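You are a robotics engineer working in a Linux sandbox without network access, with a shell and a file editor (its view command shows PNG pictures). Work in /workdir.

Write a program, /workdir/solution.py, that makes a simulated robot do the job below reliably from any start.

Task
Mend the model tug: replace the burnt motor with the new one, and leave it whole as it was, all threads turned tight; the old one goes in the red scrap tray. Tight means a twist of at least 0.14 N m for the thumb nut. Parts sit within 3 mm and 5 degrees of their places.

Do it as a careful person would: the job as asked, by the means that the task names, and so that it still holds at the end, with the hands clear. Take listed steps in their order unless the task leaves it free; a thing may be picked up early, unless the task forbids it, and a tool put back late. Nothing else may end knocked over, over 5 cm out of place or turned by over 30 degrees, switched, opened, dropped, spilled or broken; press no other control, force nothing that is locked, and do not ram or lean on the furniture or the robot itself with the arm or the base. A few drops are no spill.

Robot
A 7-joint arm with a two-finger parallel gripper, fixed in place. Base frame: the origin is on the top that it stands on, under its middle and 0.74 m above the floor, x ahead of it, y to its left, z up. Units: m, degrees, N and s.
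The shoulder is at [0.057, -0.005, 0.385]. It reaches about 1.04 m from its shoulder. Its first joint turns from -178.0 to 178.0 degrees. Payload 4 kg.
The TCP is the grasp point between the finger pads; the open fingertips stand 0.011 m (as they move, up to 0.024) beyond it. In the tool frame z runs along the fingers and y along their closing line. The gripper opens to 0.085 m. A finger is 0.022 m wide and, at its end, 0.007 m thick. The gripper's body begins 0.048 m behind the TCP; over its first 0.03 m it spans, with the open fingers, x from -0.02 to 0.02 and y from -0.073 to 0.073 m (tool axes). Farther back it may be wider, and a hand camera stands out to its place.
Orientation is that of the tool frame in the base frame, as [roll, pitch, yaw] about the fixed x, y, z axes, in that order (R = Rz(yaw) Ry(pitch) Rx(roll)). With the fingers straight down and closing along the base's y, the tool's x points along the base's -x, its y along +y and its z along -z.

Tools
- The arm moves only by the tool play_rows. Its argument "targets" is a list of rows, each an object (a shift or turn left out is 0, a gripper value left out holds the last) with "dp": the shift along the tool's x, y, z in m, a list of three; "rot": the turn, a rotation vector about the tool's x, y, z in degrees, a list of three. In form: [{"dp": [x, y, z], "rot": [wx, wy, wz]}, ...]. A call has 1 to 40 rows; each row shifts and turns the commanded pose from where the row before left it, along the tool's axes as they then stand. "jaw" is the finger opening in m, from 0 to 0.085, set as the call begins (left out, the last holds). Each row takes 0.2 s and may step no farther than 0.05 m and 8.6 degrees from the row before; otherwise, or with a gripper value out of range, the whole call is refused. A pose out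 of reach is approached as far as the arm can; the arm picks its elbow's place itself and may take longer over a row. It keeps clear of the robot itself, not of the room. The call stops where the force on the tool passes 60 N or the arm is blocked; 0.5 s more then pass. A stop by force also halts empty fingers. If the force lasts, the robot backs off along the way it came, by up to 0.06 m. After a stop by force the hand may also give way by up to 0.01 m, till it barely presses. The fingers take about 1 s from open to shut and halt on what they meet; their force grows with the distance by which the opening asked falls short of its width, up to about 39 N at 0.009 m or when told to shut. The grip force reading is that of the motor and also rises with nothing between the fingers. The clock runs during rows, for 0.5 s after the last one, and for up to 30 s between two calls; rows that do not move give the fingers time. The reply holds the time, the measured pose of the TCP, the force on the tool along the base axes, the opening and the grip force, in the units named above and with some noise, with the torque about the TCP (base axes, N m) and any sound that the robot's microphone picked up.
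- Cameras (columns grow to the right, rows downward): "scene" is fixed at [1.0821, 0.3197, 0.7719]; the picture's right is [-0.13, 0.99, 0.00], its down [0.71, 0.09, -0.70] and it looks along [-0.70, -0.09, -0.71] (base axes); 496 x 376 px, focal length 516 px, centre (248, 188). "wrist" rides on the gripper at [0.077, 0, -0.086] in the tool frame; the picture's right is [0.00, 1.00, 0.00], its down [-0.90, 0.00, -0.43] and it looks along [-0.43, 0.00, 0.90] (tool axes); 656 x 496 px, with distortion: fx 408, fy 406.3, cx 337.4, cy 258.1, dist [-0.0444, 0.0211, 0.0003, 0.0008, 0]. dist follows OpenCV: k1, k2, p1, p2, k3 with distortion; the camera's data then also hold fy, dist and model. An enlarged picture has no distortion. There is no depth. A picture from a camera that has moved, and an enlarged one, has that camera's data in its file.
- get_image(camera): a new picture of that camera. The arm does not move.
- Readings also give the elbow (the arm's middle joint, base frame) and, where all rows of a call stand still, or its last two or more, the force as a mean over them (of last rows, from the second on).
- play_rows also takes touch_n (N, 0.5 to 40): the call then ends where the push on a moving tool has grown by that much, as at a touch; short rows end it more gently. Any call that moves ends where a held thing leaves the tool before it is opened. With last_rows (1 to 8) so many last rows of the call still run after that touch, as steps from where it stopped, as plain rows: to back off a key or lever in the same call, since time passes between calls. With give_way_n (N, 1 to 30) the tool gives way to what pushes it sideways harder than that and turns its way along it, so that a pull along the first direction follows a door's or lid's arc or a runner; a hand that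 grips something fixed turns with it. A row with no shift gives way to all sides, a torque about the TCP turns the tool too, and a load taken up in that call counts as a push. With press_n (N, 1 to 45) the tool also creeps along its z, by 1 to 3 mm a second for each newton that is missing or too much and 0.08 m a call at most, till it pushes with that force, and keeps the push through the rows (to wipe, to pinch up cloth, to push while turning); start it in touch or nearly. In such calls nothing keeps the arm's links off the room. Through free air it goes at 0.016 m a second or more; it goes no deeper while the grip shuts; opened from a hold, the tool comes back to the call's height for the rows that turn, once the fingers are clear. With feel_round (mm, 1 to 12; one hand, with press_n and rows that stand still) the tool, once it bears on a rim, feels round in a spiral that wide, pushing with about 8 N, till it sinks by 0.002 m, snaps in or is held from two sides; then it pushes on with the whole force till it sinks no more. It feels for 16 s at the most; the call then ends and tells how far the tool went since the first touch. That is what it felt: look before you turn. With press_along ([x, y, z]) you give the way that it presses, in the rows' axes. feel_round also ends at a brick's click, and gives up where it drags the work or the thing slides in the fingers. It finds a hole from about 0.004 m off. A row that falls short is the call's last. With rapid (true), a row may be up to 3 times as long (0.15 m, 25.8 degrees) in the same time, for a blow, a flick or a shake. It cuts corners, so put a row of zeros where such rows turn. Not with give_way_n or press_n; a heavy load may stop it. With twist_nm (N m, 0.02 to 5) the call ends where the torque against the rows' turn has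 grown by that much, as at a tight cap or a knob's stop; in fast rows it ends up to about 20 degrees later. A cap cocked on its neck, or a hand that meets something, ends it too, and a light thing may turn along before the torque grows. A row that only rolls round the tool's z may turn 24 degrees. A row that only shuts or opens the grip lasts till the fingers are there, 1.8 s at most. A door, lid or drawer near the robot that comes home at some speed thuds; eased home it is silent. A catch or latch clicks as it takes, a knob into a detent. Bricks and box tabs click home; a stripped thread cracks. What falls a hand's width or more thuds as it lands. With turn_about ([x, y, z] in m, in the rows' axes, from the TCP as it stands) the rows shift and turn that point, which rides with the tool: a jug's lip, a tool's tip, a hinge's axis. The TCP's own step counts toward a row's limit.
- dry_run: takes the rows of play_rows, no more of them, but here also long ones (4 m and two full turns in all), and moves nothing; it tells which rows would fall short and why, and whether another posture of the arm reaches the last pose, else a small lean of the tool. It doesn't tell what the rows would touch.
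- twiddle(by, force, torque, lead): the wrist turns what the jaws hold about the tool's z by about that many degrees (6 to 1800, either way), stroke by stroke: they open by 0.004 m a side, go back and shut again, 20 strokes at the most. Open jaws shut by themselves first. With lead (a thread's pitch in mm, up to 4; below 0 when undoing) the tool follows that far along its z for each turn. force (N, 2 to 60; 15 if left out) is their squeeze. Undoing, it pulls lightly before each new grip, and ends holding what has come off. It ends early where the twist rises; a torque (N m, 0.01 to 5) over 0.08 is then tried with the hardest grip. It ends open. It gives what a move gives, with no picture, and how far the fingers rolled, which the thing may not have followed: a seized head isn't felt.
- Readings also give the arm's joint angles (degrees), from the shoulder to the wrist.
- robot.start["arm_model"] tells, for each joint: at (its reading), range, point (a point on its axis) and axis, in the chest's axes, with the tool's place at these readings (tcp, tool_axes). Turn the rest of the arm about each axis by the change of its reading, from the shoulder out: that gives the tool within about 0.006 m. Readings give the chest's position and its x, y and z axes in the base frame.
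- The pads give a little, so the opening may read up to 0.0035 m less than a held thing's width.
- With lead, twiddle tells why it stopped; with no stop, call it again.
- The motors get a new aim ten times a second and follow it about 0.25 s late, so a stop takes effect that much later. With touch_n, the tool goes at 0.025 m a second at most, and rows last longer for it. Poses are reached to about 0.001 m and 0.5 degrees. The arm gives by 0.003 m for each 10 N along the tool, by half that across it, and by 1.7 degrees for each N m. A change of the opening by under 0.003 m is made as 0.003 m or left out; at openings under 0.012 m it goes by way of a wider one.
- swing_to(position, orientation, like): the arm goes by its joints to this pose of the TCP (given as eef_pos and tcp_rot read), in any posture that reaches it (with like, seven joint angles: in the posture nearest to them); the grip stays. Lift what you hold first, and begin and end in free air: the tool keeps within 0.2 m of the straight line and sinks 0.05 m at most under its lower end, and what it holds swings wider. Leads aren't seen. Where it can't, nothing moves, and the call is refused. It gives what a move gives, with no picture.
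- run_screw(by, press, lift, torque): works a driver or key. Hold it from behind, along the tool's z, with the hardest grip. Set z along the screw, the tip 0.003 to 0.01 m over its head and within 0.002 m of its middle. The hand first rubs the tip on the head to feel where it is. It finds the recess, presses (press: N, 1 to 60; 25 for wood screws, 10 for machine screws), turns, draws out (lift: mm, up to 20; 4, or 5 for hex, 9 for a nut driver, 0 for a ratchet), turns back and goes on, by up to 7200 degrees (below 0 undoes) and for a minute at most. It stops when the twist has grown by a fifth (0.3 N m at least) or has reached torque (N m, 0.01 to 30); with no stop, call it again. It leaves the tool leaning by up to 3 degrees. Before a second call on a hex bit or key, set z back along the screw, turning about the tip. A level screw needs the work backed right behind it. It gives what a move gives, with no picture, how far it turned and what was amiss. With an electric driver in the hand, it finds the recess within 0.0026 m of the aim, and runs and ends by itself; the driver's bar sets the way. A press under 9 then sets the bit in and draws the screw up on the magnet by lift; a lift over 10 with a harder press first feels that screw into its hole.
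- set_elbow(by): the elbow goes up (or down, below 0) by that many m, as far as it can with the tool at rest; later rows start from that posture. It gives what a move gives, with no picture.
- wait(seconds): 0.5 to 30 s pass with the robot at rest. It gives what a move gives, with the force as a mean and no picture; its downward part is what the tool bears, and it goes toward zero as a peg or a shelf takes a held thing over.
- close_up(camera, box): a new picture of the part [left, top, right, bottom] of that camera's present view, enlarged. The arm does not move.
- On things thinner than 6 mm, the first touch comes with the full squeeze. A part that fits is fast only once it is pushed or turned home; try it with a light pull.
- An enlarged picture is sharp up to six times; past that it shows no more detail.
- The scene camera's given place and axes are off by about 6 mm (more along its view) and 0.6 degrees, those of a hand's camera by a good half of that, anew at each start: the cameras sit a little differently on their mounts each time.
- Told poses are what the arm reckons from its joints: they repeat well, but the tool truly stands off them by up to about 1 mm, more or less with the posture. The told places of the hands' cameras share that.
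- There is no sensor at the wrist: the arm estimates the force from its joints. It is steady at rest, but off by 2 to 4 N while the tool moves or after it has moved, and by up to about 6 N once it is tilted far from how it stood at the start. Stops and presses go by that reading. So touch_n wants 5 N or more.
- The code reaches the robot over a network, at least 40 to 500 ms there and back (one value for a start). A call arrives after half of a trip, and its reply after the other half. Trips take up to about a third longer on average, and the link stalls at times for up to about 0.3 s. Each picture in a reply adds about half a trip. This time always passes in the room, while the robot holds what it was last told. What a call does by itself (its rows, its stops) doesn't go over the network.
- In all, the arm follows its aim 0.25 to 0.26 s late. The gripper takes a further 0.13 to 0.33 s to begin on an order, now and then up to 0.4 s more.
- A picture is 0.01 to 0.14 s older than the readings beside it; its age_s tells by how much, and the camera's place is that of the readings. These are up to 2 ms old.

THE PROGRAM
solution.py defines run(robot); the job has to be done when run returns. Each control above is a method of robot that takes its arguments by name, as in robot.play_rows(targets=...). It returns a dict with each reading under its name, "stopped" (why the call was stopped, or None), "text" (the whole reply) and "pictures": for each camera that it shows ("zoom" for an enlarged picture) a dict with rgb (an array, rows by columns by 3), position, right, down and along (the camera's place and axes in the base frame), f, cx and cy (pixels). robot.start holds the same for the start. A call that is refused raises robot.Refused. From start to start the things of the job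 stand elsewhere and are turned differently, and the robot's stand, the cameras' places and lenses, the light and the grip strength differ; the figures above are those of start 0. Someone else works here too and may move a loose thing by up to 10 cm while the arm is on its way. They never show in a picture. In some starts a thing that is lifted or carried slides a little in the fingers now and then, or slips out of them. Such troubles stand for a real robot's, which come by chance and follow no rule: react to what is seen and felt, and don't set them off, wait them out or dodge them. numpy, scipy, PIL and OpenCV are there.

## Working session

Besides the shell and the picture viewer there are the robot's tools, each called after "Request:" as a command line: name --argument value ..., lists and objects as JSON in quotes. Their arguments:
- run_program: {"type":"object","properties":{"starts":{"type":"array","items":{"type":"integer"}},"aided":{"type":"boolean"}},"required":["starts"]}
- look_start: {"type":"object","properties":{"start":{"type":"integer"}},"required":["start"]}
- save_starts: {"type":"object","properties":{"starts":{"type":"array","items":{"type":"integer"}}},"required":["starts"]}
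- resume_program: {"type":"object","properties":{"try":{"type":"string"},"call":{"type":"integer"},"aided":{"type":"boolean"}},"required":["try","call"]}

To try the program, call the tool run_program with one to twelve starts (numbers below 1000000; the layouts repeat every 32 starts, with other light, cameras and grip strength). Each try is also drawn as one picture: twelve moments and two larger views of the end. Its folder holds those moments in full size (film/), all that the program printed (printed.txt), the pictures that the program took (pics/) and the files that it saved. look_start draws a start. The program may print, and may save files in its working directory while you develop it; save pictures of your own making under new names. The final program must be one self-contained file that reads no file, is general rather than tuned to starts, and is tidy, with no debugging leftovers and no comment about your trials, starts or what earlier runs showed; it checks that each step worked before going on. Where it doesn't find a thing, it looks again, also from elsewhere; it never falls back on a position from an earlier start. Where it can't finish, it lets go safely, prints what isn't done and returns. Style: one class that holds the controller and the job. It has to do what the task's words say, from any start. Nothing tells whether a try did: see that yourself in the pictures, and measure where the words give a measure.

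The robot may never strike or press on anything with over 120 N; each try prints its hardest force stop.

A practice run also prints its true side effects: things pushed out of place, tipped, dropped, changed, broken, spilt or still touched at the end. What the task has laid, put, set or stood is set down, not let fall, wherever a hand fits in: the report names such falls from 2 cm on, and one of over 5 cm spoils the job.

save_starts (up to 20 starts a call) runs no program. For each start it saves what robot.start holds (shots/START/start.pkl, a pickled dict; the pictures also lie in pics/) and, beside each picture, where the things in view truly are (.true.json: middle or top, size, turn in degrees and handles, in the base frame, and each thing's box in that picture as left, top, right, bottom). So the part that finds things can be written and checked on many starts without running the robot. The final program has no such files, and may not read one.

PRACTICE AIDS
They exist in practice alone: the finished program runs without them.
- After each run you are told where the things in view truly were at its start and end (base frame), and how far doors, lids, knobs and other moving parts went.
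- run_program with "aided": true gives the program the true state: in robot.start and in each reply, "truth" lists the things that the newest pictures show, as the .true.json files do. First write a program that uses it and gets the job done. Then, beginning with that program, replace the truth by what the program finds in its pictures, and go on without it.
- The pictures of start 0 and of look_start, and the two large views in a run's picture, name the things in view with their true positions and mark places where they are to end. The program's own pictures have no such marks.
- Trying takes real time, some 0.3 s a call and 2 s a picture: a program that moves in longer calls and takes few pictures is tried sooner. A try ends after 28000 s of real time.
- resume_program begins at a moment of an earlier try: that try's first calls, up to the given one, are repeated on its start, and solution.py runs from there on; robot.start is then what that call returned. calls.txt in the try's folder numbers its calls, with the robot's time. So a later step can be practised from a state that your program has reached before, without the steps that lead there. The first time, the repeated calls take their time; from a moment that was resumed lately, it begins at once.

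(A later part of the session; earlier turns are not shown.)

```bash
cd /workdir && cat src/a_geometry.py src/b_models.py
```

```text
"""Replaces the burnt motor of the model tug and closes the tug again.

Every thing is modelled as a few convex prisms.  The same models serve to find
and measure things in the pictures and to plan grips that touch nothing else.
Poses are 4 x 4 matrices in metres; the shapes are written down in millimetres.
"""
from functools import cache
from itertools import product
from types import SimpleNamespace

import cv2
import numpy as np
from scipy.optimize import least_squares
from scipy.spatial.transform import Rotation

MM = 0.001

# For each tint: log(red / green) and log(blue / green) against the mat's, their tolerance, the range of
# log brightness against the mat's, and the way in RGB in which it stands out from what is around it.
TINTS = {
    "mat": (0.0, 0.0, 0.10, -1.2, 0.8, (0, 0, 0)),
    "white": (0.29, 0.07, 0.11, -0.75, 3.0, (1, 1, 2)),
    "dark": (0.35, 0.06, 0.16, -5.0, -0.35, (-1, -1, -1)),
    "wood": (0.47, -0.13, 0.13, -1.2, 0.8, (0, 0, 0)),
    "brown": (0.62, -0.03, 0.16, -1.8, 0.4, (0, 0, 0)),
    "brass": (0.46, -0.54, 0.19, -1.3, 3.0, (1, 0, -1)),
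    "blue": (-0.10, 0.45, 0.17, -1.5, 1.0, (-1, 0, 1)),
    "red": (0.90, 0.09, 0.22, -1.8, 0.6, (1, -1, 0)),
}


# ---------------------------------------------------------------- poses

def pose(x=0.0, y=0.0, z=0.0, roll=0.0, pitch=0.0, yaw=0.0):
    result = np.eye(4)
    result[:3, :3] = Rotation.from_euler("xyz", [roll, pitch, yaw], degrees=True).as_matrix()
    result[:3, 3] = x, y, z
    return result


def nudge(step):
    """Pose from a shift (m) and a rotation vector (rad)."""
    result = np.eye(4)
    result[:3, :3] = cv2.Rodrigues(np.array(step[3:], float))[0]
    result[:3, 3] = step[:3]
    return result


def inverse(at):
    result = np.eye(4)
    result[:3, :3] = at[:3, :3].T
    result[:3, 3] = -at[:3, :3].T @ at[:3, 3]
    return result


def carry(at, points):
    return points @ at[:3, :3].T + at[:3, 3]


def shifted(at, shift):
    result = at.copy()
    result[:3, 3] += shift
    return result


def raised(at, height):
    return shifted(at, (0, 0, height))


def at_height(at, height):
    return raised(at, height - at[2, 3])


def heading(at):
    return np.degrees(np.arctan2(at[1, 0], at[0, 0]))


def lean(at):
    """Angle of a pose's z axis from straight up."""
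    return np.degrees(np.arccos(np.clip(at[2, 2], -1, 1)))


def distance(a, b):
    return np.linalg.norm(a[:3, 3] - b[:3, 3])


def turn_between(a, b):
    return np.degrees(Rotation.from_matrix(a[:3, :3].T @ b[:3, :3]).magnitude())


def wrap(angle):
    return (angle + 180.0) % 360.0 - 180.0


def unit(vectors):
    return vectors / (np.linalg.norm(vectors, axis=-1, keepdims=True) + 1e-12)


# ---------------------------------------------------------------- solids

def prism(outline, low, high, tint=None, sides=None, at=np.eye(4), seen=True):
    """Convex outline (counter-clockwise, mm) drawn out along z.

    tint is the colour of the two ends and sides that of the wall ("" where it
    mirrors its surroundings).  Unless seen, its edges are not looked for.
    """
    outline = np.array(outline, float) * MM
    count = len(outline)
    rings = [carry(at, np.c_[outline, np.full(count, z * MM)]) for z in (low, high)]
    up = at[:3, 2]
    walls = unit(np.cross(np.roll(rings[0], -1, 0) - rings[0], up))
    faces = [(np.array([rings[0][i - 1], rings[0][i], rings[1][i], rings[1][i - 1]]), walls[i - 1],
              tint if sides is None else sides) for i in range(count)]
    bottom, top = (rings[0], -up, tint), (rings[1], up, tint)
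    edges = []
    for i in range(count):
        edges += [(rings[0][i - 1], rings[0][i], faces[i], bottom), (rings[1][i - 1], rings[1][i], faces[i], top),
                  (rings[0][i - 1], rings[1][i - 1], faces[i], faces[i - 1])]
    return SimpleNamespace(edges=edges, faces=faces + [bottom, top], seen=seen, corners=np.vstack(rings))


def box(x0, x1, y0, y1, z0, z1, *args, **options):
    (x0, x1), (y0, y1) = sorted((x0, x1)), sorted((y0, y1))
    return prism([(x0, y0), (x1, y0), (x1, y1), (x0, y1)], z0, z1, *args, **options)


def circle(radius, x=0.0, y=0.0, corners=24):
    angles = np.arange(corners) * 2 * np.pi / corners
    return np.c_[x + radius * np.cos(angles), y + radius * np.sin(angles)]


def rod(a, b, radius, tint):
    a, b = np.array(a, float), np.array(b, float)
    at = pose(*a * MM, 0, 90, np.degrees(np.arctan2(b[1] - a[1], b[0] - a[0])))
    solid = prism(circle(radius, corners=14), 0, np.linalg.norm(b - a), tint, at=at)
    solid.edges = solid.edges[2::3]
    return solid


def spread(corners, normal, spacing):
    """Points that cover a convex face evenly."""
    middle = corners.mean(0)
    u = unit(corners[1] - corners[0])
    axes = np.array([u, np.cross(normal, u)])
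    flat = (corners - middle) @ axes.T
    lines = []
    for low, high in zip(flat.min(0), flat.max(0)):
        count = max(1, round((high - low) / spacing))
        lines.append(low + (np.arange(count) + 0.5) * (high - low) / count)
    grid = np.array(list(product(*lines)))
    inside = [cv2.pointPolygonTest(flat.astype(np.float32), tuple(p), False) >= 0 for p in grid]
    return middle + grid[inside] @ axes


def shape(solids, spacing):
    """Gathers solids into planes, points along their edges and points on their skin."""
    planes, first, rim, skin, outer = [], [], [], [], []
    for solid in solids:
        first.append(len(planes))
        planes += [np.r_[normal, -normal @ corners[0]] for corners, normal, _ in solid.faces]
        outer.append(solid.corners)
        for a, b, left, right in solid.edges:
            length = np.linalg.norm(b - a)
            count = max(1, round(length / (spacing * MM)))
            points = a + np.outer((np.arange(count) + 0.5) / count, b - a)
            outer.append(points)
            if solid.seen:
                weight = min(1.0, length / (spacing * MM))
                keys = [TINTS[face[2]][5] if face[2] else (0, 0, 0) for face in (left, right)]
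                rim += [np.r_[p, unit(b - a), left[1], right[1], weight, keys[0], keys[1]] for p in points]
        for corners, normal, tint in solid.faces:
            if tint:
                skin += [(p, normal, tint) for p in spread(corners, normal, 2 * spacing * MM)]
    rim = np.array(rim).reshape(-1, 19)
    outer = np.vstack(outer)
    return SimpleNamespace(
        planes=np.array(planes), first=np.array(first), outer=outer,
        low=outer.min(0), high=outer.max(0), corners=[solid.corners for solid in solids],
        rim=rim[:, :3], along=rim[:, 3:6], left=rim[:, 6:9], right=rim[:, 9:12], weight=rim[:, 12],
        left_key=rim[:, 13:16], right_key=rim[:, 16:19],
        sharp=(rim[:, 6:9] * rim[:, 9:12]).sum(1) < 0.85,
        skin=np.array([s[0] for s in skin]).reshape(-1, 3),
        outward=np.array([s[1] for s in skin]).reshape(-1, 3),
        tints=np.array([list(TINTS).index(s[2]) for s in skin], int))


def clearance(points, form, at):
    """Rough distance of each point from a shape; below zero inside it."""
    heights = carry(inverse(at), points) @ form.planes[:, :3].T + form.planes[:, 3]
    return np.maximum.reduceat(heights, form.first, 1).min(1)


def hidden(points, eye, form, at, swell):
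    """Tells for each point whether a shape, swollen by so much, hides it from the eye."""
    back = inverse(at)
    near = carry(back, points) @ form.planes[:, :3].T + form.planes[:, 3] - swell
    far = form.planes[:, :3] @ carry(back, eye) + form.planes[:, 3] - swell
    cross = near / np.where(near == far, 1e-12, near - far)
    enter = np.where(near > 0, np.where(far < 0, cross, 2.0), 0.0)
    leave = np.where((near <= 0) & (far > 0), cross, 1.0)
    return (np.maximum.reduceat(enter, form.first, 1)
            < np.minimum.reduceat(leave, form.first, 1)).any(1)


def gap(form, at, other, other_at, limit):
    """Rough distance between two shapes, where it is less than limit."""
    for a, a_at, b, b_at in ((form, at, other, other_at), (other, other_at, form, at)):
        points = carry(inverse(b_at) @ a_at, a.outer)
        near = points[((points > b.low - limit) & (points < b.high + limit)).all(1)]
        if len(near):
            limit = min(limit, clearance(near, b, np.eye(4)).min())
            if limit <= 0:
                break
    return limit


def resting(form, at, level):
    """The pose moved up or down till the shape's lowest point is at a level."""
    return raised(at, level - carry(at, form.outer)[:, 2].min())


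# ---------------------------------------------------------------- the things

MAT_TOP, DECK_TOP, TRAY_FLOOR = 0.010, 0.072, 0.014
STUDS = {"fore nut": (40, 13), "aft nut": (-40, -13)}
SIGNS = list(product((1, -1), repeat=2))
ALONG_X = pose(roll=90, yaw=90)


def hull_solids():
    """The hull on its stand; the origin is on the table under the motor, x points to the bow."""
    port = [(-145, 12), (-135, 32), (-110, 46), (-60, 53), (30, 53), (80, 43), (120, 24), (145, 3)]
    deck = [(x, -y) for x, y in port] + port[::-1]
    plain = {"seen": False}
    return ([prism(deck, 45, 71.9, "wood", "", **plain), prism(np.multiply(deck, 0.8), 20, 45, **plain),
             box(-88, 88, -42, 42, 10, 22, **plain), box(-59.4, 59.4, -25, 25, 72, 75, "white", ""),
             box(20.4, 23.4, -8, 8, 75, 87.5, **plain), box(-34, -21, -7, 7, 75, 79, **plain)]
            + [rod((*a, 72.1), (*b, 72.1), 1.9, "dark") for a, b in zip(deck, deck[1:] + deck[:1])]
            + [box(52 * s, 60 * s, 18 * t, 25.5 * t, 75, 82, **plain) for s, t in SIGNS]
            + [box(13 * s, 19 * s, 12.5 * t, 16.4 * t, 75, 86.5, **plain) for s, t in SIGNS]
            + [prism(circle(3, x, y, 8), 75, 114, **plain) for x, y in STUDS.values()]
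            + [prism(circle(3, x, y, 8), 72, 85, **plain) for x, y in ((113, 0), (-112, 16), (-112, -16))])


def deckhouse_solids(at=np.eye(4)):
    return [box(-63.4, 63.4, -28.9, 28.9, -25.5, 25, "white", at=at),
            prism(circle(9, -30, 0, 16), 25, 34.5, at=at), box(20, 48, -14, 14, 25, 32, at=at, seen=False)]


def wheelhouse_solids(at=np.eye(4)):
    return [box(-22.8, 22.8, -21.8, 21.8, 14.5, 17.2, "white", "", at=at),
            box(-19.5, 19.5, -19.5, 19.5, -17.5, 14.5, "brown", at=at),
            prism(circle(2.5, 8, 0, 8), 17.2, 22.5, at=at, seen=False)]


def funnel_solids(at=np.eye(4)):
    return [prism(circle(13.4), -20, 12.2, "", "brass", at=at), prism(circle(13.7), 12.2, 20, "", "dark", at=at),
            prism(circle(11.3), 0, 20.1, at=at)]


def motor_solids(cap, can, flats):
    section = np.delete(np.clip(circle(11.85), (-12, -9.8), (12, 9.8)), [5, 6, 7, 17, 18, 19], 0)
    return [prism(section, -20, 12.1, can, at=ALONG_X), prism(section, 12.1, 20, cap, at=ALONG_X),
            prism(circle(4.1, corners=14), -31, -24, "brass", at=ALONG_X),
            box(-19.9, 12, -6.1, 6.1, -9.9, 9.9, flats, "", seen=flats != can)]


def tray_solids():
    return [box(-57, 57, -42, 42, 10, 14, "red", seen=False),
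            *[box(56 * s, 60 * s, -38, 38, 14, 32, "red") for s in (1, -1)],
            *[box(-53, 53, 41 * s, 45 * s, 14, 32, "red") for s in (1, -1)]]


def tip_reach(opening):
    """How far the fingertips stand beyond the TCP; they swing forward as they shut."""
    return np.sqrt(0.0575 ** 2 - (opening / 2 - 0.0057) ** 2) - 0.033


@cache
def hand_shapes(opening_mm):
    """The fingers alone and the whole hand with its camera, in the tool frame."""
    w, tip = opening_mm / 2, tip_reach(opening_mm * MM) / MM
    fingers = []
    for at in (ALONG_X, pose(yaw=180) @ ALONG_X):
        fingers += [box(w, w + 7.3, tip - 38, tip, -11, 11, at=at),
                    prism([(w + 2, tip - 45), (w + 17, tip - 45), (w + 16, tip - 26), (w + 13, tip - 18),
                           (w + 2, tip - 18)], -8, 8, at=at),
                    prism([(w, tip - 58), (w + 31, tip - 58), (w + 31, tip - 47), (w + 15, tip - 38),
                           (w, tip - 38)], -14, 14, at=at),
                    prism([(6, -95), (52, -95), (w + 33, tip - 56), (w + 27, tip - 48), (w, tip - 50)],
                          -20, 20, at=at)]
    body = [box(-20, 20, -30, 30, -70, -48), box(-38, 38, -43, 43, -160, -70), box(60, 102, -22, 22, -122, -78),
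            box(-55, 86, -45, 45, -165, -120), box(-56, -30, -30, 30, -127, -88),
            prism(circle(48, corners=8), -360, -165)]
    return shape(fingers, 8), shape(fingers + body, 8)


def part(solids, spacing, cue, twins=((0, 0, 0),), rests=((0, 0),), pinches=()):
    """A thing with the tint to seek it by, the turns that leave it alike and the ways it can lie.

    A pinch is the closing line (axis of the thing), the width there, the point between
    the pads, how far the fingertips may reach past that point (all mm) and its cost.
    """
    return SimpleNamespace(form=shape(solids, spacing), cue=cue, pinches=pinches,
                           twins=[pose(0, 0, 0, *turn) for turn in twins],
                           rests=[pose(0, 0, 0, *rest) for rest in rests])


def motor(cap, can, flats):
    return part(motor_solids(cap, can, flats), 2, cap, [(0, 0, 0), (180, 0, 0)], [(0, 0), (90, 0), (0, 90)],
                [(1, 24, (0, 0, 0), (5, 2), 0), (0, 51, (-5.5, 0, 0), (5,), 20), (2, 20, (0, 0, 0), (5, 2), 30)])


ROUND = [(0, 0, yaw) for yaw in range(0, 360, 15)]
ANY_FACE = [(0, 0), (180, 0), (90, 0), (-90, 0), (0, 90), (0, -90)]
NUT = part([prism(circle(10.95), -7, 7, "brass", ""), prism(circle(3.83, corners=16), -7.1, 7.1)], 2, "brass",
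           ROUND, [(0, 0), (90, 0)], [(1, 21, (0, 0, 0), (5, 2), 0), (2, 14, (0, 0, 0), (5,), 30)])
PARTS = {
    "hull": part(hull_solids(), 5, "wood"),
    "tray": part(tray_solids(), 4, "red", [(0, 0, 0), (0, 0, 180)]),
    "deckhouse": part(deckhouse_solids(), 4, "white", rests=ANY_FACE, pinches=[
        (1, 58, (0, 0, 13), (9,), 0), (1, 58, (42, 0, 0), (9,), 30), (1, 58, (-42, 0, 0), (9,), 30),
        (2, 51, (0, 15, 0), (9,), 30), (2, 51, (0, -15, 0), (9,), 30),
        (2, 51, (-52, 0, 0), (6,), 40), (2, 51, (56, 0, 0), (6,), 40)]),
    "wheelhouse": part(wheelhouse_solids(), 3, "brown", rests=ANY_FACE, pinches=[
        (1, 44, (0, 0, 10), (8,), 0), (0, 46, (0, 0, 10), (8,), 0), (2, 40, (0, 0, 2.5), (8,), 30)]),
    "funnel": part(funnel_solids(), 3, "brass", ROUND, [(0, 0), (180, 0), (90, 0)], [
        (1, 27, (0, 0, 4), (8, 4), 0), (1, 27, (0, 0, -6), (8, 4), 10)]),
    "clamp": part([box(-50, 50, -22, 22, -3.95, 3.95, "blue"),
                   *[prism(circle(3.6, x, y, 16), -4.05, 4.05) for x, y in STUDS.values()]], 3, "blue",
                  [(0, 0, 0), (0, 0, 180)], [(0, 0), (180, 0), (90, 0), (0, 90)], [
        (1, 44, (0, 0, 0), (2.5,), 0), (1, 44, (25, 0, 0), (2.5,), 25), (1, 44, (-25, 0, 0), (2.5,), 25),
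        (2, 8, (0, 0, 0), (5,), 30)]),
    "fore nut": NUT,
    "aft nut": NUT,
    "burnt motor": motor("dark", "dark", "dark"),
    "new motor": motor("white", "", "white"),
}

# Where each part belongs, on what.
SEATS = {
    "deckhouse": ("hull", pose(z=0.0975)),
    "wheelhouse": ("deckhouse", pose(x=0.034, z=0.043)),
    "funnel": ("deckhouse", pose(x=-0.030, z=0.0455)),
    "clamp": ("hull", pose(z=0.099)),
    "burnt motor": ("hull", pose(z=0.085)),
    "new motor": ("hull", pose(z=0.085)),
    **{nut: ("hull", pose(x * MM, y * MM, 0.110)) for nut, (x, y) in STUDS.items()},
}


def whole_tug(spacing, *more):
    house = SEATS["deckhouse"][1]
    return shape(hull_solids() + deckhouse_solids(house) + wheelhouse_solids(house @ SEATS["wheelhouse"][1])
                 + funnel_solids(house @ SEATS["funnel"][1]) + list(more), spacing)
```

```bash
cd /workdir && cat src/c_vision.py src/d_things.py
```

```text
# ---------------------------------------------------------------- pictures

def mat_colour(rgb):
    """Log colour of the green mat, by which all tints are judged."""
    logs = np.log(np.maximum(rgb[::4, ::4].reshape(-1, 3), 0) + 6)
    green = logs[(logs[:, 1] - logs[:, 0] > 0.18) & (logs[:, 1] > logs[:, 2]) & (logs[:, 1] > 3.8)]
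    return np.median(green, 0) if len(green) > 0.03 * len(logs) else np.array([4.37, 4.67, 4.52])


def tint_likeness(view, colours):
    """How like each tint some colours are, from 0 to 1."""
    red, green, blue = np.moveaxis(np.log(colours + 6) - view.mat.astype(np.float32), -1, 0)
    return np.array([np.exp(-((red - green - r) ** 2 + (blue - green - b) ** 2) / (2 * wide ** 2))
                     * np.clip(0.5 + np.minimum(green - low, high - green) / 0.4, 0, 1)
                     for r, b, wide, low, high, _ in TINTS.values()])


def develop(picture, tool):
    """Turns a picture into a view: free of distortion, with the pose of its camera."""
    focal = np.array([picture["f"], picture.get("fy", picture["f"])])
    centre = np.array([picture["cx"], picture["cy"]]) - 0.5
    rgb = picture["rgb"].astype(np.float32)
    if "dist" in picture:
        matrix = np.array([[focal[0], 0, centre[0]], [0, focal[1], centre[1]], [0, 0, 1]])
        maps = cv2.initUndistortRectifyMap(matrix, np.array(picture["dist"], float), None, matrix,
                                           rgb.shape[1::-1], cv2.CV_32FC1)
        rgb = cv2.remap(rgb, *maps, cv2.INTER_CUBIC, borderMode=cv2.BORDER_REPLICATE)
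    told = np.eye(4)
    told[:3, :3] = Rotation.from_matrix(
        np.array([picture["right"], picture["down"], picture["along"]]).T).as_matrix()
    told[:3, 3] = picture["position"]
    return SimpleNamespace(rgb=cv2.GaussianBlur(np.clip(rgb, 0, 255), (0, 0), 0.7), focal=focal,
                           centre=centre, told=told, at=told, tool=tool, hand=[], mat=mat_colour(rgb), maps=None)


def project(view, points):
    local = carry(inverse(view.at), points)
    return local[..., :2] / np.maximum(local[..., 2:], 1e-3) * view.focal + view.centre


def in_frame(view, pixels, border=4):
    size = np.array(view.rgb.shape[1::-1])
    return ((pixels >= border) & (pixels < size - border)).all(-1)


def unblocked(view, points, form, at, others):
    """Tells which points of a shape are in the picture with nothing in front of them."""
    eye = view.at[:3, 3]
    free = in_frame(view, project(view, points))
    for other, other_at, swell in [(form, at, -0.05 * MM)] + others:
        if free.any():
            free[free] = ~hidden(points[free], eye, other, other_at, swell)
    return free


def facing_edges(view, form, at):
    """Indices of the rim points of a shape that lie on an outline or a crease."""
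    rays = unit(carry(inverse(at), view.at[:3, 3]) - form.rim)
    left, right = (rays * form.left).sum(1), (rays * form.right).sum(1)
    creased = form.sharp & (np.minimum(left, right) > 0.15)
    return np.flatnonzero(((left * right < 0) | creased) & (abs((rays * form.along).sum(1)) < 0.95))


def seen_edges(view, form, at, others):
    index = facing_edges(view, form, at)
    return index[unblocked(view, carry(at, form.rim[index]), form, at, others)]


def expected_edges(view, form, at, index):
    """Pixels of some rim points, the normals there and the change of colour along these."""
    points = carry(at, form.rim[index])
    pixels = project(view, points)
    normals = unit(project(view, points + MM * form.along[index] @ at[:3, :3].T) - pixels)[:, ::-1] * [1, -1]
    rays = carry(inverse(at), view.at[:3, 3]) - form.rim[index]
    left, right = form.left[index], form.right[index]
    sees_left, sees_right = ((rays * face).sum(1, keepdims=True) > 0 for face in (left, right))
    both = sees_left & sees_right
    inward = np.where(both, left - right, -left - right) @ at[:3, :3].T
    key = form.left_key[index] * sees_left + form.right_key[index] * sees_right * np.where(both, -1, 1)
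    side = ((project(view, points + MM * inward) - pixels) * normals).sum(1, keepdims=True)
    return pixels, normals, unit(key) * np.sign(side)


def match_edges(view, pixels, normals, keys, reach):
    """Looks across each expected edge for the real one: its offset in pixels and its strength."""
    steps = np.arange(-reach - 2, reach + 3)
    lines = pixels[:, None] + steps[:, None] * normals[:, None]
    sideways = normals[:, None, ::-1] * [1, -1]
    colours = sum(cv2.remap(view.rgb, (lines + k * sideways).astype(np.float32), None,
                            cv2.INTER_LINEAR, borderMode=cv2.BORDER_REPLICATE) for k in (-1.5, 0, 1.5)) / 3
    change = (colours[:, 2:] - colours[:, :-2]) / 2
    slope = np.linalg.norm(change, axis=2)
    before, here, after = slope[:, :-2], slope[:, 1:-1], slope[:, 2:]
    agrees = np.clip(1 + 4 * (unit(change[:, 1:-1]) * keys[:, None]).sum(2), 0.05, 1)
    strength = here ** 2 / (here ** 2 + 16) * agrees * (here >= np.maximum(before, after))
    worth = strength * here / (here + 6) * np.exp(-0.5 * (steps[2:-2] / reach) ** 2)
    chosen = np.arange(len(pixels)), worth.argmax(1)
    before, here, after = before[chosen], here[chosen], after[chosen]
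    fine = 0.5 * (before - after) / np.minimum(before - 2 * here + after, -1e-6)
    return steps[2:-2][chosen[1]] + np.clip(fine, -0.5, 0.5), strength[chosen]


def edge_equations(view, form, at, index, reach):
    """Misfit of a shape's edges (px), its weights, the points and the misfit's gradients there."""
    points = carry(at, form.rim[index])
    pixels, normals, keys = expected_edges(view, form, at, index)
    offset, strength = match_edges(view, pixels, normals, keys, reach)
    local = carry(inverse(view.at), points)
    across = normals * view.focal / local[:, 2:]
    gradient = np.c_[across, -(across * local[:, :2]).sum(1) / local[:, 2]] @ view.at[:3, :3].T
    weight = form.weight[index] * strength / (1 + (offset / (0.5 * reach)) ** 2) ** 2
    return offset, weight, points, gradient


def levers(points, gradient, frame):
    """How the misfits change with small shifts and turns along a frame's axes."""
    return np.c_[gradient @ frame[:3, :3], np.cross(points - frame[:3, 3], gradient) @ frame[:3, :3]]


def fit(views, form, at, others, slack, reaches, axes=np.eye(4)):
    """Moves a shape till its edges lie on those in the views.

    slack tells how far it may be off along and about the axes (mm, degrees);
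    reaches are the distances in pixels within which edges are sought, round by round.
    """
    firmness = 1 / (np.r_[np.multiply(slack[:3], MM), np.radians(slack[3:])] + 1e-7) ** 2
    moved = np.zeros(6)
    for reach in reaches:
        shown = [(view, seen_edges(view, form, at, others + view.hand)) for view in views]
        for _ in range(3):
            frame = axes.copy()
            frame[:3, 3] = at[:3, 3]
            matrix, pull = np.diag(firmness), -firmness * moved
            for view, index in shown:
                if len(index):
                    offset, weight, points, gradient = edge_equations(view, form, at, index, reach)
                    lever = levers(points, gradient, frame)
                    matrix += (lever.T * weight) @ lever
                    pull += (lever.T * weight) @ offset
            step = np.linalg.solve(matrix, pull)
            moved += step
            at = frame @ nudge(step) @ inverse(frame) @ at
    return at


def seen_skin(view, form, at, others):
    rays = unit(carry(inverse(at), view.at[:3, 3]) - form.skin)
    index = np.flatnonzero((rays * form.outward).sum(1) > 0.25)
    return index[unblocked(view, carry(at, form.skin[index]), form, at, others)]


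def likeness(view, form, at, others):
    """How well a shape at a pose explains a view (0 to 1), and what share of it is in sight."""
    edges = seen_edges(view, form, at, others + view.hand)
    skin = seen_skin(view, form, at, others + view.hand)
    if len(edges) < 12 or len(skin) < 3:
        return 0.0, 0.0
    offset, strength = match_edges(view, *expected_edges(view, form, at, edges), 3)
    grain = max(1.0, 0.3 * MM * view.focal[0] / distance(view.at, at))
    outline = np.average(strength * np.exp(-0.5 * (offset / grain) ** 2), weights=form.weight[edges])
    u, v = np.round(project(view, carry(at, form.skin[skin]))).astype(int).T
    colour = tint_likeness(view, view.rgb[v, u])[form.tints[skin], np.arange(len(skin))].mean()
    share = form.weight[edges].sum() / form.weight[facing_edges(view, form, at)].sum()
    return outline ** 0.65 * colour ** 0.35, share


def search_maps(view):
    """Blurred maps of the tints and of edges in eight directions."""
    if view.maps is None:
        dx, dy = (cv2.Sobel(view.rgb, cv2.CV_32F, *order) / 8 for order in ((1, 0), (0, 1)))
        xx, xy, yy = (dx * dx).sum(2), (dx * dy).sum(2), (dy * dy).sum(2)
        angle, strength = np.arctan2(2 * xy, xx - yy), (xx + yy) / (xx + yy + 40)
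        edges = [cv2.dilate(strength * np.clip(np.cos(angle - k * np.pi / 4), 0, 1) ** 2, np.ones((3, 3)))
                 for k in range(8)]
        view.maps = np.array([cv2.GaussianBlur(layer.astype(np.float32), (0, 0), 1.2)
                              for layer in [*tint_likeness(view, view.rgb), *edges]])
    return view.maps


def sweep(view, form, at, others, radius, stride=2.5):
    """Slides a shape over the level, by up to radius, to where it suits a view best: (worth, pose)."""
    edges = seen_edges(view, form, at, others + view.hand)
    skin = seen_skin(view, form, at, others + view.hand)
    if len(edges) < 12 or len(skin) < 3:
        return 0.0, at
    edges, skin = edges[::1 + len(edges) // 150], skin[::1 + len(skin) // 200]
    pixels, normals, _ = expected_edges(view, form, at, edges)
    directions = np.round(np.arctan2(normals[:, 1], normals[:, 0]) / (np.pi / 8)).astype(int) % 8
    pixels = np.r_[pixels, project(view, carry(at, form.skin[skin]))]
    layers = np.r_[len(TINTS) + directions, form.tints[skin]]
    weights = np.r_[form.weight[edges] / form.weight[edges].sum(), np.full(len(skin), 0.6 / len(skin))]
    line = np.arange(-radius, radius, stride * distance(view.at, at) / view.focal[0])
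    shifts = np.array([(x, y, 0) for x in line for y in line if x * x + y * y <= radius ** 2])
    slides = project(view, at[:3, 3] + shifts) - project(view, at[:3, 3])
    maps = search_maps(view)
    u, v = (np.clip(np.round(pixels[:, k] + slides[:, k, None]).astype(int), 0, maps.shape[2 - k] - 1)
            for k in (0, 1))
    worth = maps[layers, v, u] @ weights
    return worth.max(), shifted(at, shifts[worth.argmax()])


def on_level(view, pixel, height):
    ray = view.at[:3, :3] @ np.r_[(np.array(pixel) - view.centre) / view.focal, 1]
    return view.at[:3, 3] + ray * (height - view.at[2, 3]) / min(ray[2], -0.05)


def patches(view, tint, size, count, allowed=1.0):
    """The pixels at the hearts of the clearest patches of a tint, about size pixels across."""
    layer = search_maps(view)[list(TINTS).index(tint)]
    strength = (cv2.GaussianBlur(layer * allowed, (0, 0), max(1, size / 5))
                - 0.6 * cv2.GaussianBlur(layer * allowed, (0, 0), min(size, 40)))
    found = []
    while len(found) < count and strength.max() > 0.04:
        found.append(cv2.minMaxLoc(strength)[3])
        cv2.circle(strength, found[-1], int(size) + 1, 0, -1)
    return found


def cover(view, shapes):
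    """Mask of the pixels that some placed shapes take up."""
    mask = np.zeros(view.rgb.shape[:2], np.uint8)
    for form, at, _ in shapes:
        for corners in form.corners:
            pixels = np.clip(project(view, carry(at, corners)), -1e4, 1e4).astype(np.int32)
            cv2.fillConvexPoly(mask, cv2.convexHull(pixels), 1)
    return cv2.dilate(mask, np.ones((5, 5), np.uint8)) > 0


def find_tug(view, form):
    """The whole tug in a view from afar: (likeness, pose)."""
    size = 0.03 * view.focal[0] / view.at[2, 3]
    guesses = []
    for pixel in patches(view, "wood", size, 4) + patches(view, "brass", size / 2, 2):
        x, y, _ = on_level(view, pixel, DECK_TOP)
        guesses += [sweep(view, form, pose(x, y, yaw=yaw), [], 0.12, 5) for yaw in range(0, 360, 12)]
    found = [(0.0, None)]
    for _, at in sorted(guesses, key=lambda guess: -guess[0])[:6]:
        at = max((sweep(view, form, at @ pose(yaw=yaw), [], 0.015) for yaw in range(-8, 9, 2)),
                 key=lambda guess: guess[0])[1]
        at = fit([view], form, at, [], (8, 8, 4, 0, 0, 3), (5, 4, 3, 2))
        found.append((likeness(view, form, at, [])[0], at_height(at, 0)))
    return max(found, key=lambda guess: guess[0])


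def calibrate(views, form, at):
    """Finds how the hand camera sits on its mount, from views of one shape from several sides.

    Returns the camera's correction, the shape's pose and the misfit that is left (px).
    """
    def unpack(x):
        return nudge(x[:6] * [MM, MM, MM, 0.002, 0.002, 0.002]), at @ pose(x[6] * MM, x[7] * MM, yaw=x[8])

    def misfit(x):
        mount, placed = unpack(x)
        parts = [x[:6] * 0.5]
        for view, points, pixels, normals in sightings:
            view.at = view.told @ mount
            parts.append(((project(view, carry(placed, points)) - pixels) * normals).sum(1))
        return np.concatenate(parts)

    best = np.zeros(9)
    for heights, radius in (((-7, -2.5, 2.5, 7), 0.014), ((-2, 0, 2), 0.005)):
        sightings = []
        for view in views:
            starts = [sweep(view, form, raised(unpack(best)[1], z * MM), [], radius)[1] for z in heights]
            fits = [fit([view], form, start, [], (5, 5, 5, 0.5, 0.5, 2), (8, 6, 4, 3, 2, 2)) for start in starts]
            seen = max(fits, key=lambda seen: likeness(view, form, seen, [])[0])
            index = seen_edges(view, form, seen, view.hand)
            sightings.append((view, form.rim[index], *expected_edges(view, form, seen, index)[:2]))
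        best = least_squares(misfit, best).x
        left = np.sqrt(np.mean(misfit(best) ** 2))
    return (*unpack(best), left)


# ---------------------------------------------------------------- finding things

ON_LEVEL = (5, 5, 0.1, 0.05, 0.05, 8)
ASKEW = (5, 5, 4, 8, 8, 8)
LEVELS = (MAT_TOP, 0.0, TRAY_FLOOR, DECK_TOP, 0.075, 0.095, 0.103, 0.109)


def blockers(world, name):
    return [(PARTS[other].form, at, 0.5 * MM) for other, at in world.items() if other != name]


def pixels_for(view, at, *millimetres):
    """Reaches for an edge fit: so many millimetres at a thing's distance, in pixels."""
    scale = MM * view.focal[0] / distance(view.at, at)
    return [max(2, round(size * scale)) for size in millimetres]


@cache
def ways_to_lie(name):
    thing, ways = PARTS[name], []
    for rest, yaw in product(thing.rests, range(0, 360, 15)):
        way = pose(yaw=yaw) @ rest
        if all(abs(way @ twin - other).max() > 0.05 for other in ways for twin in thing.twins):
            ways.append(way)
    return ways


def laid_flat(name, at):
    """The nearest pose in which a thing lies on one of its faces, and the angle to it."""
    thing = PARTS[name]
    ups = [at[:3, :3] @ twin[:3, :3] @ rest[2, :3] for rest in thing.rests for twin in thing.twins]
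    up = max(ups, key=lambda axis: axis[2])
    angle = np.arccos(min(1.0, up[2]))
    flat = nudge(np.r_[0, 0, 0, unit(np.cross(up, (0, 0, 1))) * angle]) @ at
    flat[:3, 3] = at[:3, 3]
    return flat, np.degrees(angle)


def borne(world, name, point, level, size):
    """Tells whether a thing could stand on this level at a point."""
    shapes = [(form, at) for form, at, _ in blockers(world, name)]
    below, above = (np.array([[point[0], point[1], level + z]]) for z in (-0.5 * MM, 4 * MM))
    if level <= MAT_TOP:
        return all(clearance(above, *placed)[0] > 0 for placed in shapes)
    return any(clearance(below, *placed)[0] < size for placed in shapes)


def refit(views, name, at, world, slack, sizes=(2, 1.2, 0.7, 0.4), axes=np.eye(4)):
    """Fits a thing from a guess at its pose: (likeness, pose)."""
    form, others = PARTS[name].form, blockers(world, name)
    at = fit(views, form, at, others, slack, pixels_for(views[-1], at, *sizes), axes)
    marks = np.array([likeness(view, form, at, others) for view in views])
    return marks[:, 0] @ marks[:, 1] / max(marks[:, 1].sum(), 0.3), at


def settle(views, name, at, world):
    """Fits a thing flat on each level that may bear it, and askew; the best: (likeness, pose)."""
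    form = PARTS[name].form
    score, free = refit(views, name, at, world, ASKEW, (3, 2, 1.5, 1, 0.7, 0.4))
    found = [(score - 0.05, free)]
    flat, angle = laid_flat(name, free)
    eye = views[-1].at[:3, 3]
    for level in LEVELS:
        drop = resting(form, flat, level)[2, 3] - flat[2, 3]
        if angle < 15 and abs(drop) < 8 * MM and borne(world, name, flat[:3, 3], level, 0.3 * max(form.high)):
            ray = flat[:3, 3] - eye
            score, placed = refit(views, name, shifted(flat, ray * drop / ray[2]), world, ON_LEVEL)
            found.append((score - 0.03 * (level == 0), placed))
    return max(found, key=lambda guess: guess[0])


def seek(view, name, world, area):
    """Looks for a thing all over a view, lying any way on any level: (likeness, pose)."""
    thing, others = PARTS[name], blockers(world, name)
    span = np.sort(thing.form.high - thing.form.low)
    size = span[1] * view.focal[0] / view.at[2, 3]
    allowed = np.where(cover(view, [area]), 1.0, 0.4).astype(np.float32)
    alike = [other for other in others if list(TINTS).index(thing.cue) in other[0].tints]
    if thing.cue == "white" and span[2] > 0.1:
        alike = []
    allowed[cover(view, view.hand)] = 0
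    allowed[cover(view, alike)] *= 0.5
    guesses = []
    for pixel, level in product(patches(view, thing.cue, size, 7, allowed), (MAT_TOP, DECK_TOP, 0.1)):
        if borne(world, name, on_level(view, pixel, level + span[0] / 2), level, span[1] / 2):
            for way in ways_to_lie(name):
                lying = resting(thing.form, way, level)
                start = shifted(way, on_level(view, pixel, lying[2, 3]))
                guesses.append(sweep(view, thing.form, start, others, 0.5 * span[2] + 0.004,
                                     max(2.0, size / 20)))
    found, tried = [(0.0, None)], []
    for worth, at in sorted(guesses, key=lambda guess: -guess[0]):
        if len(tried) < 10 and worth > 0.4 and all(
                distance(at, other) > 0.008 or turn_between(at, other) > 20 for other in tried):
            tried.append(at)
            at = refit([view], name, at, world, (5, 5, 2, 0.1, 0.1, 10), (4, 3, 2))[1]
            found.append(settle([view], name, at, world))
    return max(found, key=lambda guess: guess[0])
```

```bash
cd /workdir && cat dev/lib.py && cat solution.py | tail -n 150 && cat dev/base.py && cat dev/t_seek.py && cat tools/show.py && ls runs
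```

```text
import numpy as np, cv2, time, json, os
from scipy.spatial.transform import Rotation as Rot
np.set_printoptions(precision=4, suppress=True, linewidth=160)
def down(yaw):
    "tool straight down; tool x toward heading yaw (deg)"
    return Rot.from_euler('xyz',[180,0,yaw],degrees=True).as_matrix()
class Dev:
    def __init__(s,robot):
        s.robot=robot; s.r=robot.start; s.truth={}
        s.note(robot.start)
        if 'eef_pos' not in robot.start: s.note(robot.wait(seconds=0.5))
    def note(s,r):
        if 'eef_pos' in r:
            s.r=r; s.p=np.array(r['eef_pos']); s.R=Rot.from_euler('xyz',r['tcp_rot'],degrees=True).as_matrix()
        if r.get('truth'):
            s.truth={}
            for t in r['truth']:
                n=t['name']
                while n in s.truth: n+="'"
                s.truth[n]=t
        return r
    def show(s,tag='',r=None):
        r=r or s.r
        extra={k:v for k,v in r.items() if k not in('text','pictures','truth','t','eef_pos','tcp_rot','wrist_force','moment','opening','grip_force','joint angles','elbow','chest position','chest axes','arm_model',"joints allow a turn about the tool's z of") and v is not None and not k.startswith('stopped ')}
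        if 'stopped' in extra: extra['stopped']=extra['stopped'][:70]
        print(tag,'t',r['t'],r['eef_pos'],r['tcp_rot'],'F',r['wrist_force'],'M',r['moment'],'o',r['opening'],r['grip_force'],extra or '')
    def rows(s,p,R,step=0.04,turn=8.0):
        d=np.asarray(p,float)-s.p; w=Rot.from_matrix(s.R.T@R).as_rotvec()
        n=int(max(1,np.ceil(np.linalg.norm(d)/step),np.ceil(np.degrees(np.linalg.norm(w))/turn)))
        out=[]
        for i in range(n):
            Ri=s.R@Rot.from_rotvec(w*i/n).as_matrix()
            out.append({'dp':(Ri.T@d/n).tolist(),'rot':np.degrees(w/n).tolist()})
        return out
    def move(s,p,R=None,step=0.04,turn=8.0,still=0,**kw):
        R=s.R if R is None else R
        rows=s.rows(p,R,step,turn)+[{}]*still
        while rows:
            r=s.note(s.robot.play_rows(targets=rows[:40],**kw)); rows=rows[40:]
            if r['stopped']: break
        return r
    def jaw(s,w,n=1):
        return s.note(s.robot.play_rows(targets=[{}]*n,jaw=w))
    def pic(s,cam='wrist'):
        return s.note(s.robot.get_image(camera=cam))['pictures'][cam]
    def zoom(s,box,cam='wrist'):
        return s.note(s.robot.close_up(camera=cam,box=[int(b) for b in box]))['pictures']['zoom']
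    def cam_at(s,eye,target,yaw):
        "tool pose that puts the wrist camera at eye looking at target"
        a=np.asarray(target,float)-eye; a/=np.linalg.norm(a)
        right=np.array([np.sin(np.radians(yaw)),-np.cos(np.radians(yaw)),0.]); right-=a*(right@a); right/=np.linalg.norm(right)
        dn=np.cross(a,right)
        C=np.array([[0,1,0],[-0.9026,0,-0.4306],[-0.4306,0,0.9026]]).T
        R=np.stack([right,dn,a],1)@C.T
        R=Rot.from_matrix(R).as_matrix()
        return eye-R@np.array([0.077,0,-0.086]),R
    def frame(s,x,y,yaw):
        s.o=np.array([x,y,0.]); s.yaw=yaw; s.T=Rot.from_euler('z',yaw,degrees=True).as_matrix()
    def W(s,x,y,z): return s.o+s.T@np.array([x,y,z])
    def L(s,p): return s.T.T@(np.array(p)-s.o)
    def go(s,x,y,z,a=0,tilt=0,fix=0,**kw):
        R=down(s.yaw+a)@Rot.from_euler('y',tilt,degrees=True).as_matrix()
        r=s.move(s.W(x,y,z),R,**kw)
        for i in range(fix): r=s.move(s.W(x,y,z),R)
        return r
    def home(s,z=0.33):
        j7=s.r['joint angles'][6]; y0=np.degrees(np.arctan2(s.R[1,0],s.R[0,0]))
        az0=np.degrees(np.arctan2(s.p[1],s.p[0])); az=np.degrees(np.arctan2(s.o[1],s.o[0]))
        want=-j7+(az-az0+180)%360-180
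        dy=s.yaw-y0; dy+=360*round((want-dy)/360)
        p0=s.p.copy(); p1=s.W(0,0,z)
        for k in (1/3,2/3,1): s.move(p0+(p1-p0)*k,down(y0+dy*k))
    def tr(s,*names):
        for n,t in s.truth.items():
            if not names or any(k in n for k in names):
                print('   ',n,s.L(t.get('centre',t.get('top'))),t['size'],'yaw',t['yaw']-s.yaw,'tilt',t.get('tilt'),t.get('foot_top_z'),{k:v for k,v in t.items() if k not in('name','centre','top','size','yaw','tilt','foot_top_z','box')} or '')
    def roll(s,deg,dz=0,per=24,**kw):
        n=int(np.ceil(abs(deg)/per))
        return s.note(s.robot.play_rows(targets=[{'dp':[0,0,dz/n],'rot':[0,0,deg/n]}]*n,**kw))
    def j7(s): return s.r['joint angles'][6]
    def a(s): return np.degrees(np.arctan2(s.R[1,0],s.R[0,0]))-s.yaw
import numpy as np, cv2, time, json, os
from scipy.spatial.transform import Rotation as Rot
np.set_printoptions(precision=4, suppress=True, linewidth=160)
def down(yaw):
    "tool straight down; tool x toward heading yaw (deg)"
    return Rot.from_euler('xyz',[180,0,yaw],degrees=True).as_matrix()
class Dev:
    def __init__(s,robot):
        s.robot=robot; s.r=robot.start; s.truth={}
        s.note(robot.start)
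        if 'eef_pos' not in robot.start: s.note(robot.wait(seconds=0.5))
    def note(s,r):
        if 'eef_pos' in r:
            s.r=r; s.p=np.array(r['eef_pos']); s.R=Rot.from_euler('xyz',r['tcp_rot'],degrees=True).as_matrix()
        if r.get('truth'):
            s.truth={}
            for t in r['truth']:
                n=t['name']
                while n in s.truth: n+="'"
                s.truth[n]=t
        return r
    def show(s,tag='',r=None):
        r=r or s.r
        extra={k:v for k,v in r.items() if k not in('text','pictures','truth','t','eef_pos','tcp_rot','wrist_force','moment','opening','grip_force','joint angles','elbow','chest position','chest axes','arm_model',"joints allow a turn about the tool's z of") and v is not None and not k.startswith('stopped ')}
        if 'stopped' in extra: extra['stopped']=extra['stopped'][:70]
        print(tag,'t',r['t'],r['eef_pos'],r['tcp_rot'],'F',r['wrist_force'],'M',r['moment'],'o',r['opening'],r['grip_force'],extra or '')
    def rows(s,p,R,step=0.04,turn=8.0):
        d=np.asarray(p,float)-s.p; w=Rot.from_matrix(s.R.T@R).as_rotvec()
        n=int(max(1,np.ceil(np.linalg.norm(d)/step),np.ceil(np.degrees(np.linalg.norm(w))/turn)))
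        out=[]
        for i in range(n):
            Ri=s.R@Rot.from_rotvec(w*i/n).as_matrix()
            out.append({'dp':(Ri.T@d/n).tolist(),'rot':np.degrees(w/n).tolist()})
        return out
    def move(s,p,R=None,step=0.04,turn=8.0,still=0,**kw):
        R=s.R if R is None else R
        rows=s.rows(p,R,step,turn)+[{}]*still
        while rows:
            r=s.note(s.robot.play_rows(targets=rows[:40],**kw)); rows=rows[40:]
            if r['stopped']: break
        return r
    def jaw(s,w,n=1):
        return s.note(s.robot.play_rows(targets=[{}]*n,jaw=w))
    def pic(s,cam='wrist'):
        return s.note(s.robot.get_image(camera=cam))['pictures'][cam]
    def zoom(s,box,cam='wrist'):
        return s.note(s.robot.close_up(camera=cam,box=[int(b) for b in box]))['pictures']['zoom']
    def cam_at(s,eye,target,yaw):
        "tool pose that puts the wrist camera at eye looking at target"
        a=np.asarray(target,float)-eye; a/=np.linalg.norm(a)
        right=np.array([np.sin(np.radians(yaw)),-np.cos(np.radians(yaw)),0.]); right-=a*(right@a); right/=np.linalg.norm(right)
        dn=np.cross(a,right)
        C=np.array([[0,1,0],[-0.9026,0,-0.4306],[-0.4306,0,0.9026]]).T
        R=np.stack([right,dn,a],1)@C.T
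        R=Rot.from_matrix(R).as_matrix()
        return eye-R@np.array([0.077,0,-0.086]),R
    def frame(s,x,y,yaw):
        s.o=np.array([x,y,0.]); s.yaw=yaw; s.T=Rot.from_euler('z',yaw,degrees=True).as_matrix()
    def W(s,x,y,z): return s.o+s.T@np.array([x,y,z])
    def L(s,p): return s.T.T@(np.array(p)-s.o)
    def go(s,x,y,z,a=0,tilt=0,fix=0,**kw):
        R=down(s.yaw+a)@Rot.from_euler('y',tilt,degrees=True).as_matrix()
        r=s.move(s.W(x,y,z),R,**kw)
        for i in range(fix): r=s.move(s.W(x,y,z),R)
        return r
    def home(s,z=0.33):
        j7=s.r['joint angles'][6]; y0=np.degrees(np.arctan2(s.R[1,0],s.R[0,0]))
        az0=np.degrees(np.arctan2(s.p[1],s.p[0])); az=np.degrees(np.arctan2(s.o[1],s.o[0]))
        want=-j7+(az-az0+180)%360-180
        dy=s.yaw-y0; dy+=360*round((want-dy)/360)
        p0=s.p.copy(); p1=s.W(0,0,z)
        for k in (1/3,2/3,1): s.move(p0+(p1-p0)*k,down(y0+dy*k))
    def tr(s,*names):
        for n,t in s.truth.items():
            if not names or any(k in n for k in names):
                print('   ',n,s.L(t.get('centre',t.get('top'))),t['size'],'yaw',t['yaw']-s.yaw,'tilt',t.get('tilt'),t.get('foot_top_z'),{k:v for k,v in t.items() if k not in('name','centre','top','size','yaw','tilt','foot_top_z','box')} or '')
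    def roll(s,deg,dz=0,per=24,**kw):
        n=int(np.ceil(abs(deg)/per))
        return s.note(s.robot.play_rows(targets=[{'dp':[0,0,dz/n],'rot':[0,0,deg/n]}]*n,**kw))
    def j7(s): return s.r['joint angles'][6]
    def a(s): return np.degrees(np.arctan2(s.R[1,0],s.R[0,0]))-s.yaw
import pickle
def run(robot):
    d=Dev(robot); h=d.truth['tug deckhouse']; d.frame(*h['centre'][:2],h['yaw'])
    print({k:(v if k!='pictures' else 0) for k,v in robot.start.items() if k in('arm_model',)})
    d.home(0.25)
    cp,cR=d.p.copy(),d.R.copy()
    def step(dp=(0,0,0),rot=(0,0,0),n=1,**kw):
        nonlocal cp,cR
        for i in range(n):
            cp=cp+cR@np.array(dp,float); cR=cR@Rot.from_rotvec(rot,degrees=True).as_matrix()
        r=d.note(robot.play_rows(targets=[{'dp':list(dp),'rot':list(rot)}]*n,**kw))
        return '%5.1f %5.1f %5.1f|%4.1f %4.1f %4.1f'%(*(cR.T@(d.p-cp)*1000),*Rot.from_matrix(cR.T@d.R).as_rotvec(degrees=True))
    print('still',*[step() for i in range(3)],sep='  ; ')
    print('x.3',*[step((0.0003,0,0)) for i in range(5)],sep='  ; ')
    print('x-.3',*[step((-0.0003,0,0)) for i in range(5)],sep='  ; ')
    print('y1',*[step((0,0.001,0)) for i in range(4)],sep='  ; ')
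    print('z3',*[step((0,0,0.003)) for i in range(5)],sep='  ; ')
    print('z-3',*[step((0,0,-0.003)) for i in range(5)],sep='  ; ')
    print('z10',*[step((0,0,0.002),n=5) for i in range(4)],sep='  ; ')
    print('z-10',*[step((0,0,-0.002),n=5) for i in range(4)],sep='  ; ')
    print('r',*[step(rot=(0,0,0.3)) for i in range(4)],sep='  ; ')
    print('R',*[step(rot=(0,0,20),n=2) for i in range(3)],sep='  ; ')
    print('-R',*[step(rot=(0,0,-20),n=2) for i in range(3)],sep='  ; ')
    for i in range(2): d.note(robot.wait(seconds=1)); print('wait',cR.T@(d.p-cp)*1000)
    print(robot.dry_run(targets=[{'dp':[0,0,0.02]}]))
    print(robot.dry_run(targets=[{'dp':[-0.36,0,0]},{'dp':[0,0,0.17]}]))
    print(robot.dry_run(targets=[{'rot':[0,0,100]},{'rot':[0,0,100]},{'dp':[0,0,0.05]}]))
    print(d.r['text'])
import sys, pickle, time, json, glob; sys.path.insert(0,'/workdir/dev')
import geo
for f in sorted(glob.glob('/workdir/src/[a-d]_*.py')): exec(compile(open(f).read(),f,'exec'))
np.set_printoptions(precision=2, suppress=True, linewidth=170)
NAMES={'tug hull':('hull',(0,0,-0.062)),'tug deckhouse':('deckhouse',(0,0,-0.0045)),'tug wheelhouse':('wheelhouse',(0,0,-0.0025)),'yellow funnel':('funnel',(0,0,0)),'thumb nut':('fore nut',(0,0,0)),"thumb nut'":('aft nut',(0,0,0)),'blue motor clamp':('clamp',(0,0,0)),'new motor':('new motor',(0.0055,0,0)),'burnt motor':('burnt motor',(0.0055,0,0)),'red scrap tray':('tray',(0,0,-0.021))}
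def truths(tr): return {m:pose(*tr[n]['centre'],yaw=tr[n]['yaw'])@pose(*off) for n,(m,off) in NAMES.items() if n in tr}
def mkview(l):
    T=np.eye(4); T[:3,:3]=l['R']; T[:3,3]=l['p']; v=develop(l['pic'],T)
    v.hand=[(hand_shapes(round(l['o']*1000))[0],T,0.0015)]; v.tag=l['tag']; v.truth=truths(l['truth']); v.o=l['o']
    return v
def draw(v,items,sc=2):
    im=cv2.resize(v.rgb[...,::-1].astype(np.uint8),None,fx=sc,fy=sc,interpolation=cv2.INTER_CUBIC)
    for form,at,others in items:
        i=seen_edges(v,form,at,others+v.hand)
        for p in project(v,carry(at,form.rim[i])): cv2.circle(im,tuple(np.round(((p+0.5)*sc-0.5)*16).astype(int)),12,(255,0,255),-1,16,4)
    return im
def montage(ims,n):
    h=max(i.shape[0] for i in ims); w=max(i.shape[1] for i in ims); o=[np.pad(i,((0,h-i.shape[0]),(0,w-i.shape[1]),(0,0))) for i in ims]
    while len(o)%n: o.append(o[0]*0)
    cv2.imwrite('/workdir/view/a.png',np.vstack([np.hstack(o[i:i+n]) for i in range(0,len(o),n)]))
def err(a,b):
    d=inverse(b)@a; return np.r_[d[:3,3]*1000,Rotation.from_matrix(d[:3,:3]).as_rotvec(degrees=True)]
exec(open('/workdir/dev/base.py').read())
MO=pickle.load(open('/workdir/dev/mounts.pkl','rb')); MAT=shape([box(-380,380,-210,150,0,10)],100)
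def trial(run,sel,name,ims):
    L=geo.log(run); W={}; H=at_height(truths(L[0]['truth'])['deckhouse'],0); W['hull']=H
    for i,l in enumerate(L):
        W.update(truths(l['truth']))
        if 'dist' in l['pic'] and sel(i,l):
            v=mkview(l); v.at=v.told@MO[run]; tr=v.truth.get(name); w={k:a for k,a in W.items() if k!=name and not('nut' in k and 'nut' in name and tr is not None and distance(a,tr)<0.01)}
            t=time.time(); sc,at=seek(v,name,w,(MAT,H,0))
            print(run[4:],i,l['tag'],'%.2f'%sc,None if at is None or tr is None else min((err(at@tw,tr) for tw in PARTS[name].twins),key=lambda e:abs(e[3:]).sum()).round(1),'%.1fs'%(time.time()-t),flush=True)
            if at is not None: ims.append(draw(v,[(PARTS[name].form,at,blockers(w,name))],1))
ims=[]
exec(sys.argv[1])
import sys; sys.path.insert(0,'/workdir/dev')
from geo import *
# show.py ncols scale run:idx run:idx ...
n=int(sys.argv[1]); sc=float(sys.argv[2]); o=[]; C={}
for a in sys.argv[3:]:
    run,idx=a.split(':')
    if run not in C: C[run]=log(run)
    for i in idx.split(','):
        l=C[run][int(i)]; im=np.ascontiguousarray(l['pic']['rgb'][...,::-1]); c=np.zeros((496,656,3),np.uint8); c[:im.shape[0],:im.shape[1]]=im[:496,:656]
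        c=cv2.resize(c,None,fx=sc,fy=sc,interpolation=cv2.INTER_CUBIC if sc>1 else cv2.INTER_AREA)
        cv2.putText(c,f"{run[4:]}:{i} {l['tag']}",(3,14),0,0.5,(255,0,255),1); o.append(c)
while len(o)%n: o.append(np.zeros_like(o[0]))
cv2.imwrite('/workdir/view/a.png',np.vstack([np.hstack(o[i:i+n]) for i in range(0,len(o),n)]))
002_start1
004_start1
005_start1
006_start1
007_start1
008_start1
009_start1
010_start1
011_start1
012_start1
013_start1
014_start1
015_start1
016_start1
017_start1
018_start1
019_start0
019_start11
019_start12
019_start16
019_start2
019_start3
019_start4
019_start5
019_start6
019_start7
019_start8
019_start9
020_start33
020_start36
020_start37
020_start4
020_start41
020_start43
020_start44
020_start48
020_start50
020_start53
020_start58
020_start68
021_start4
```

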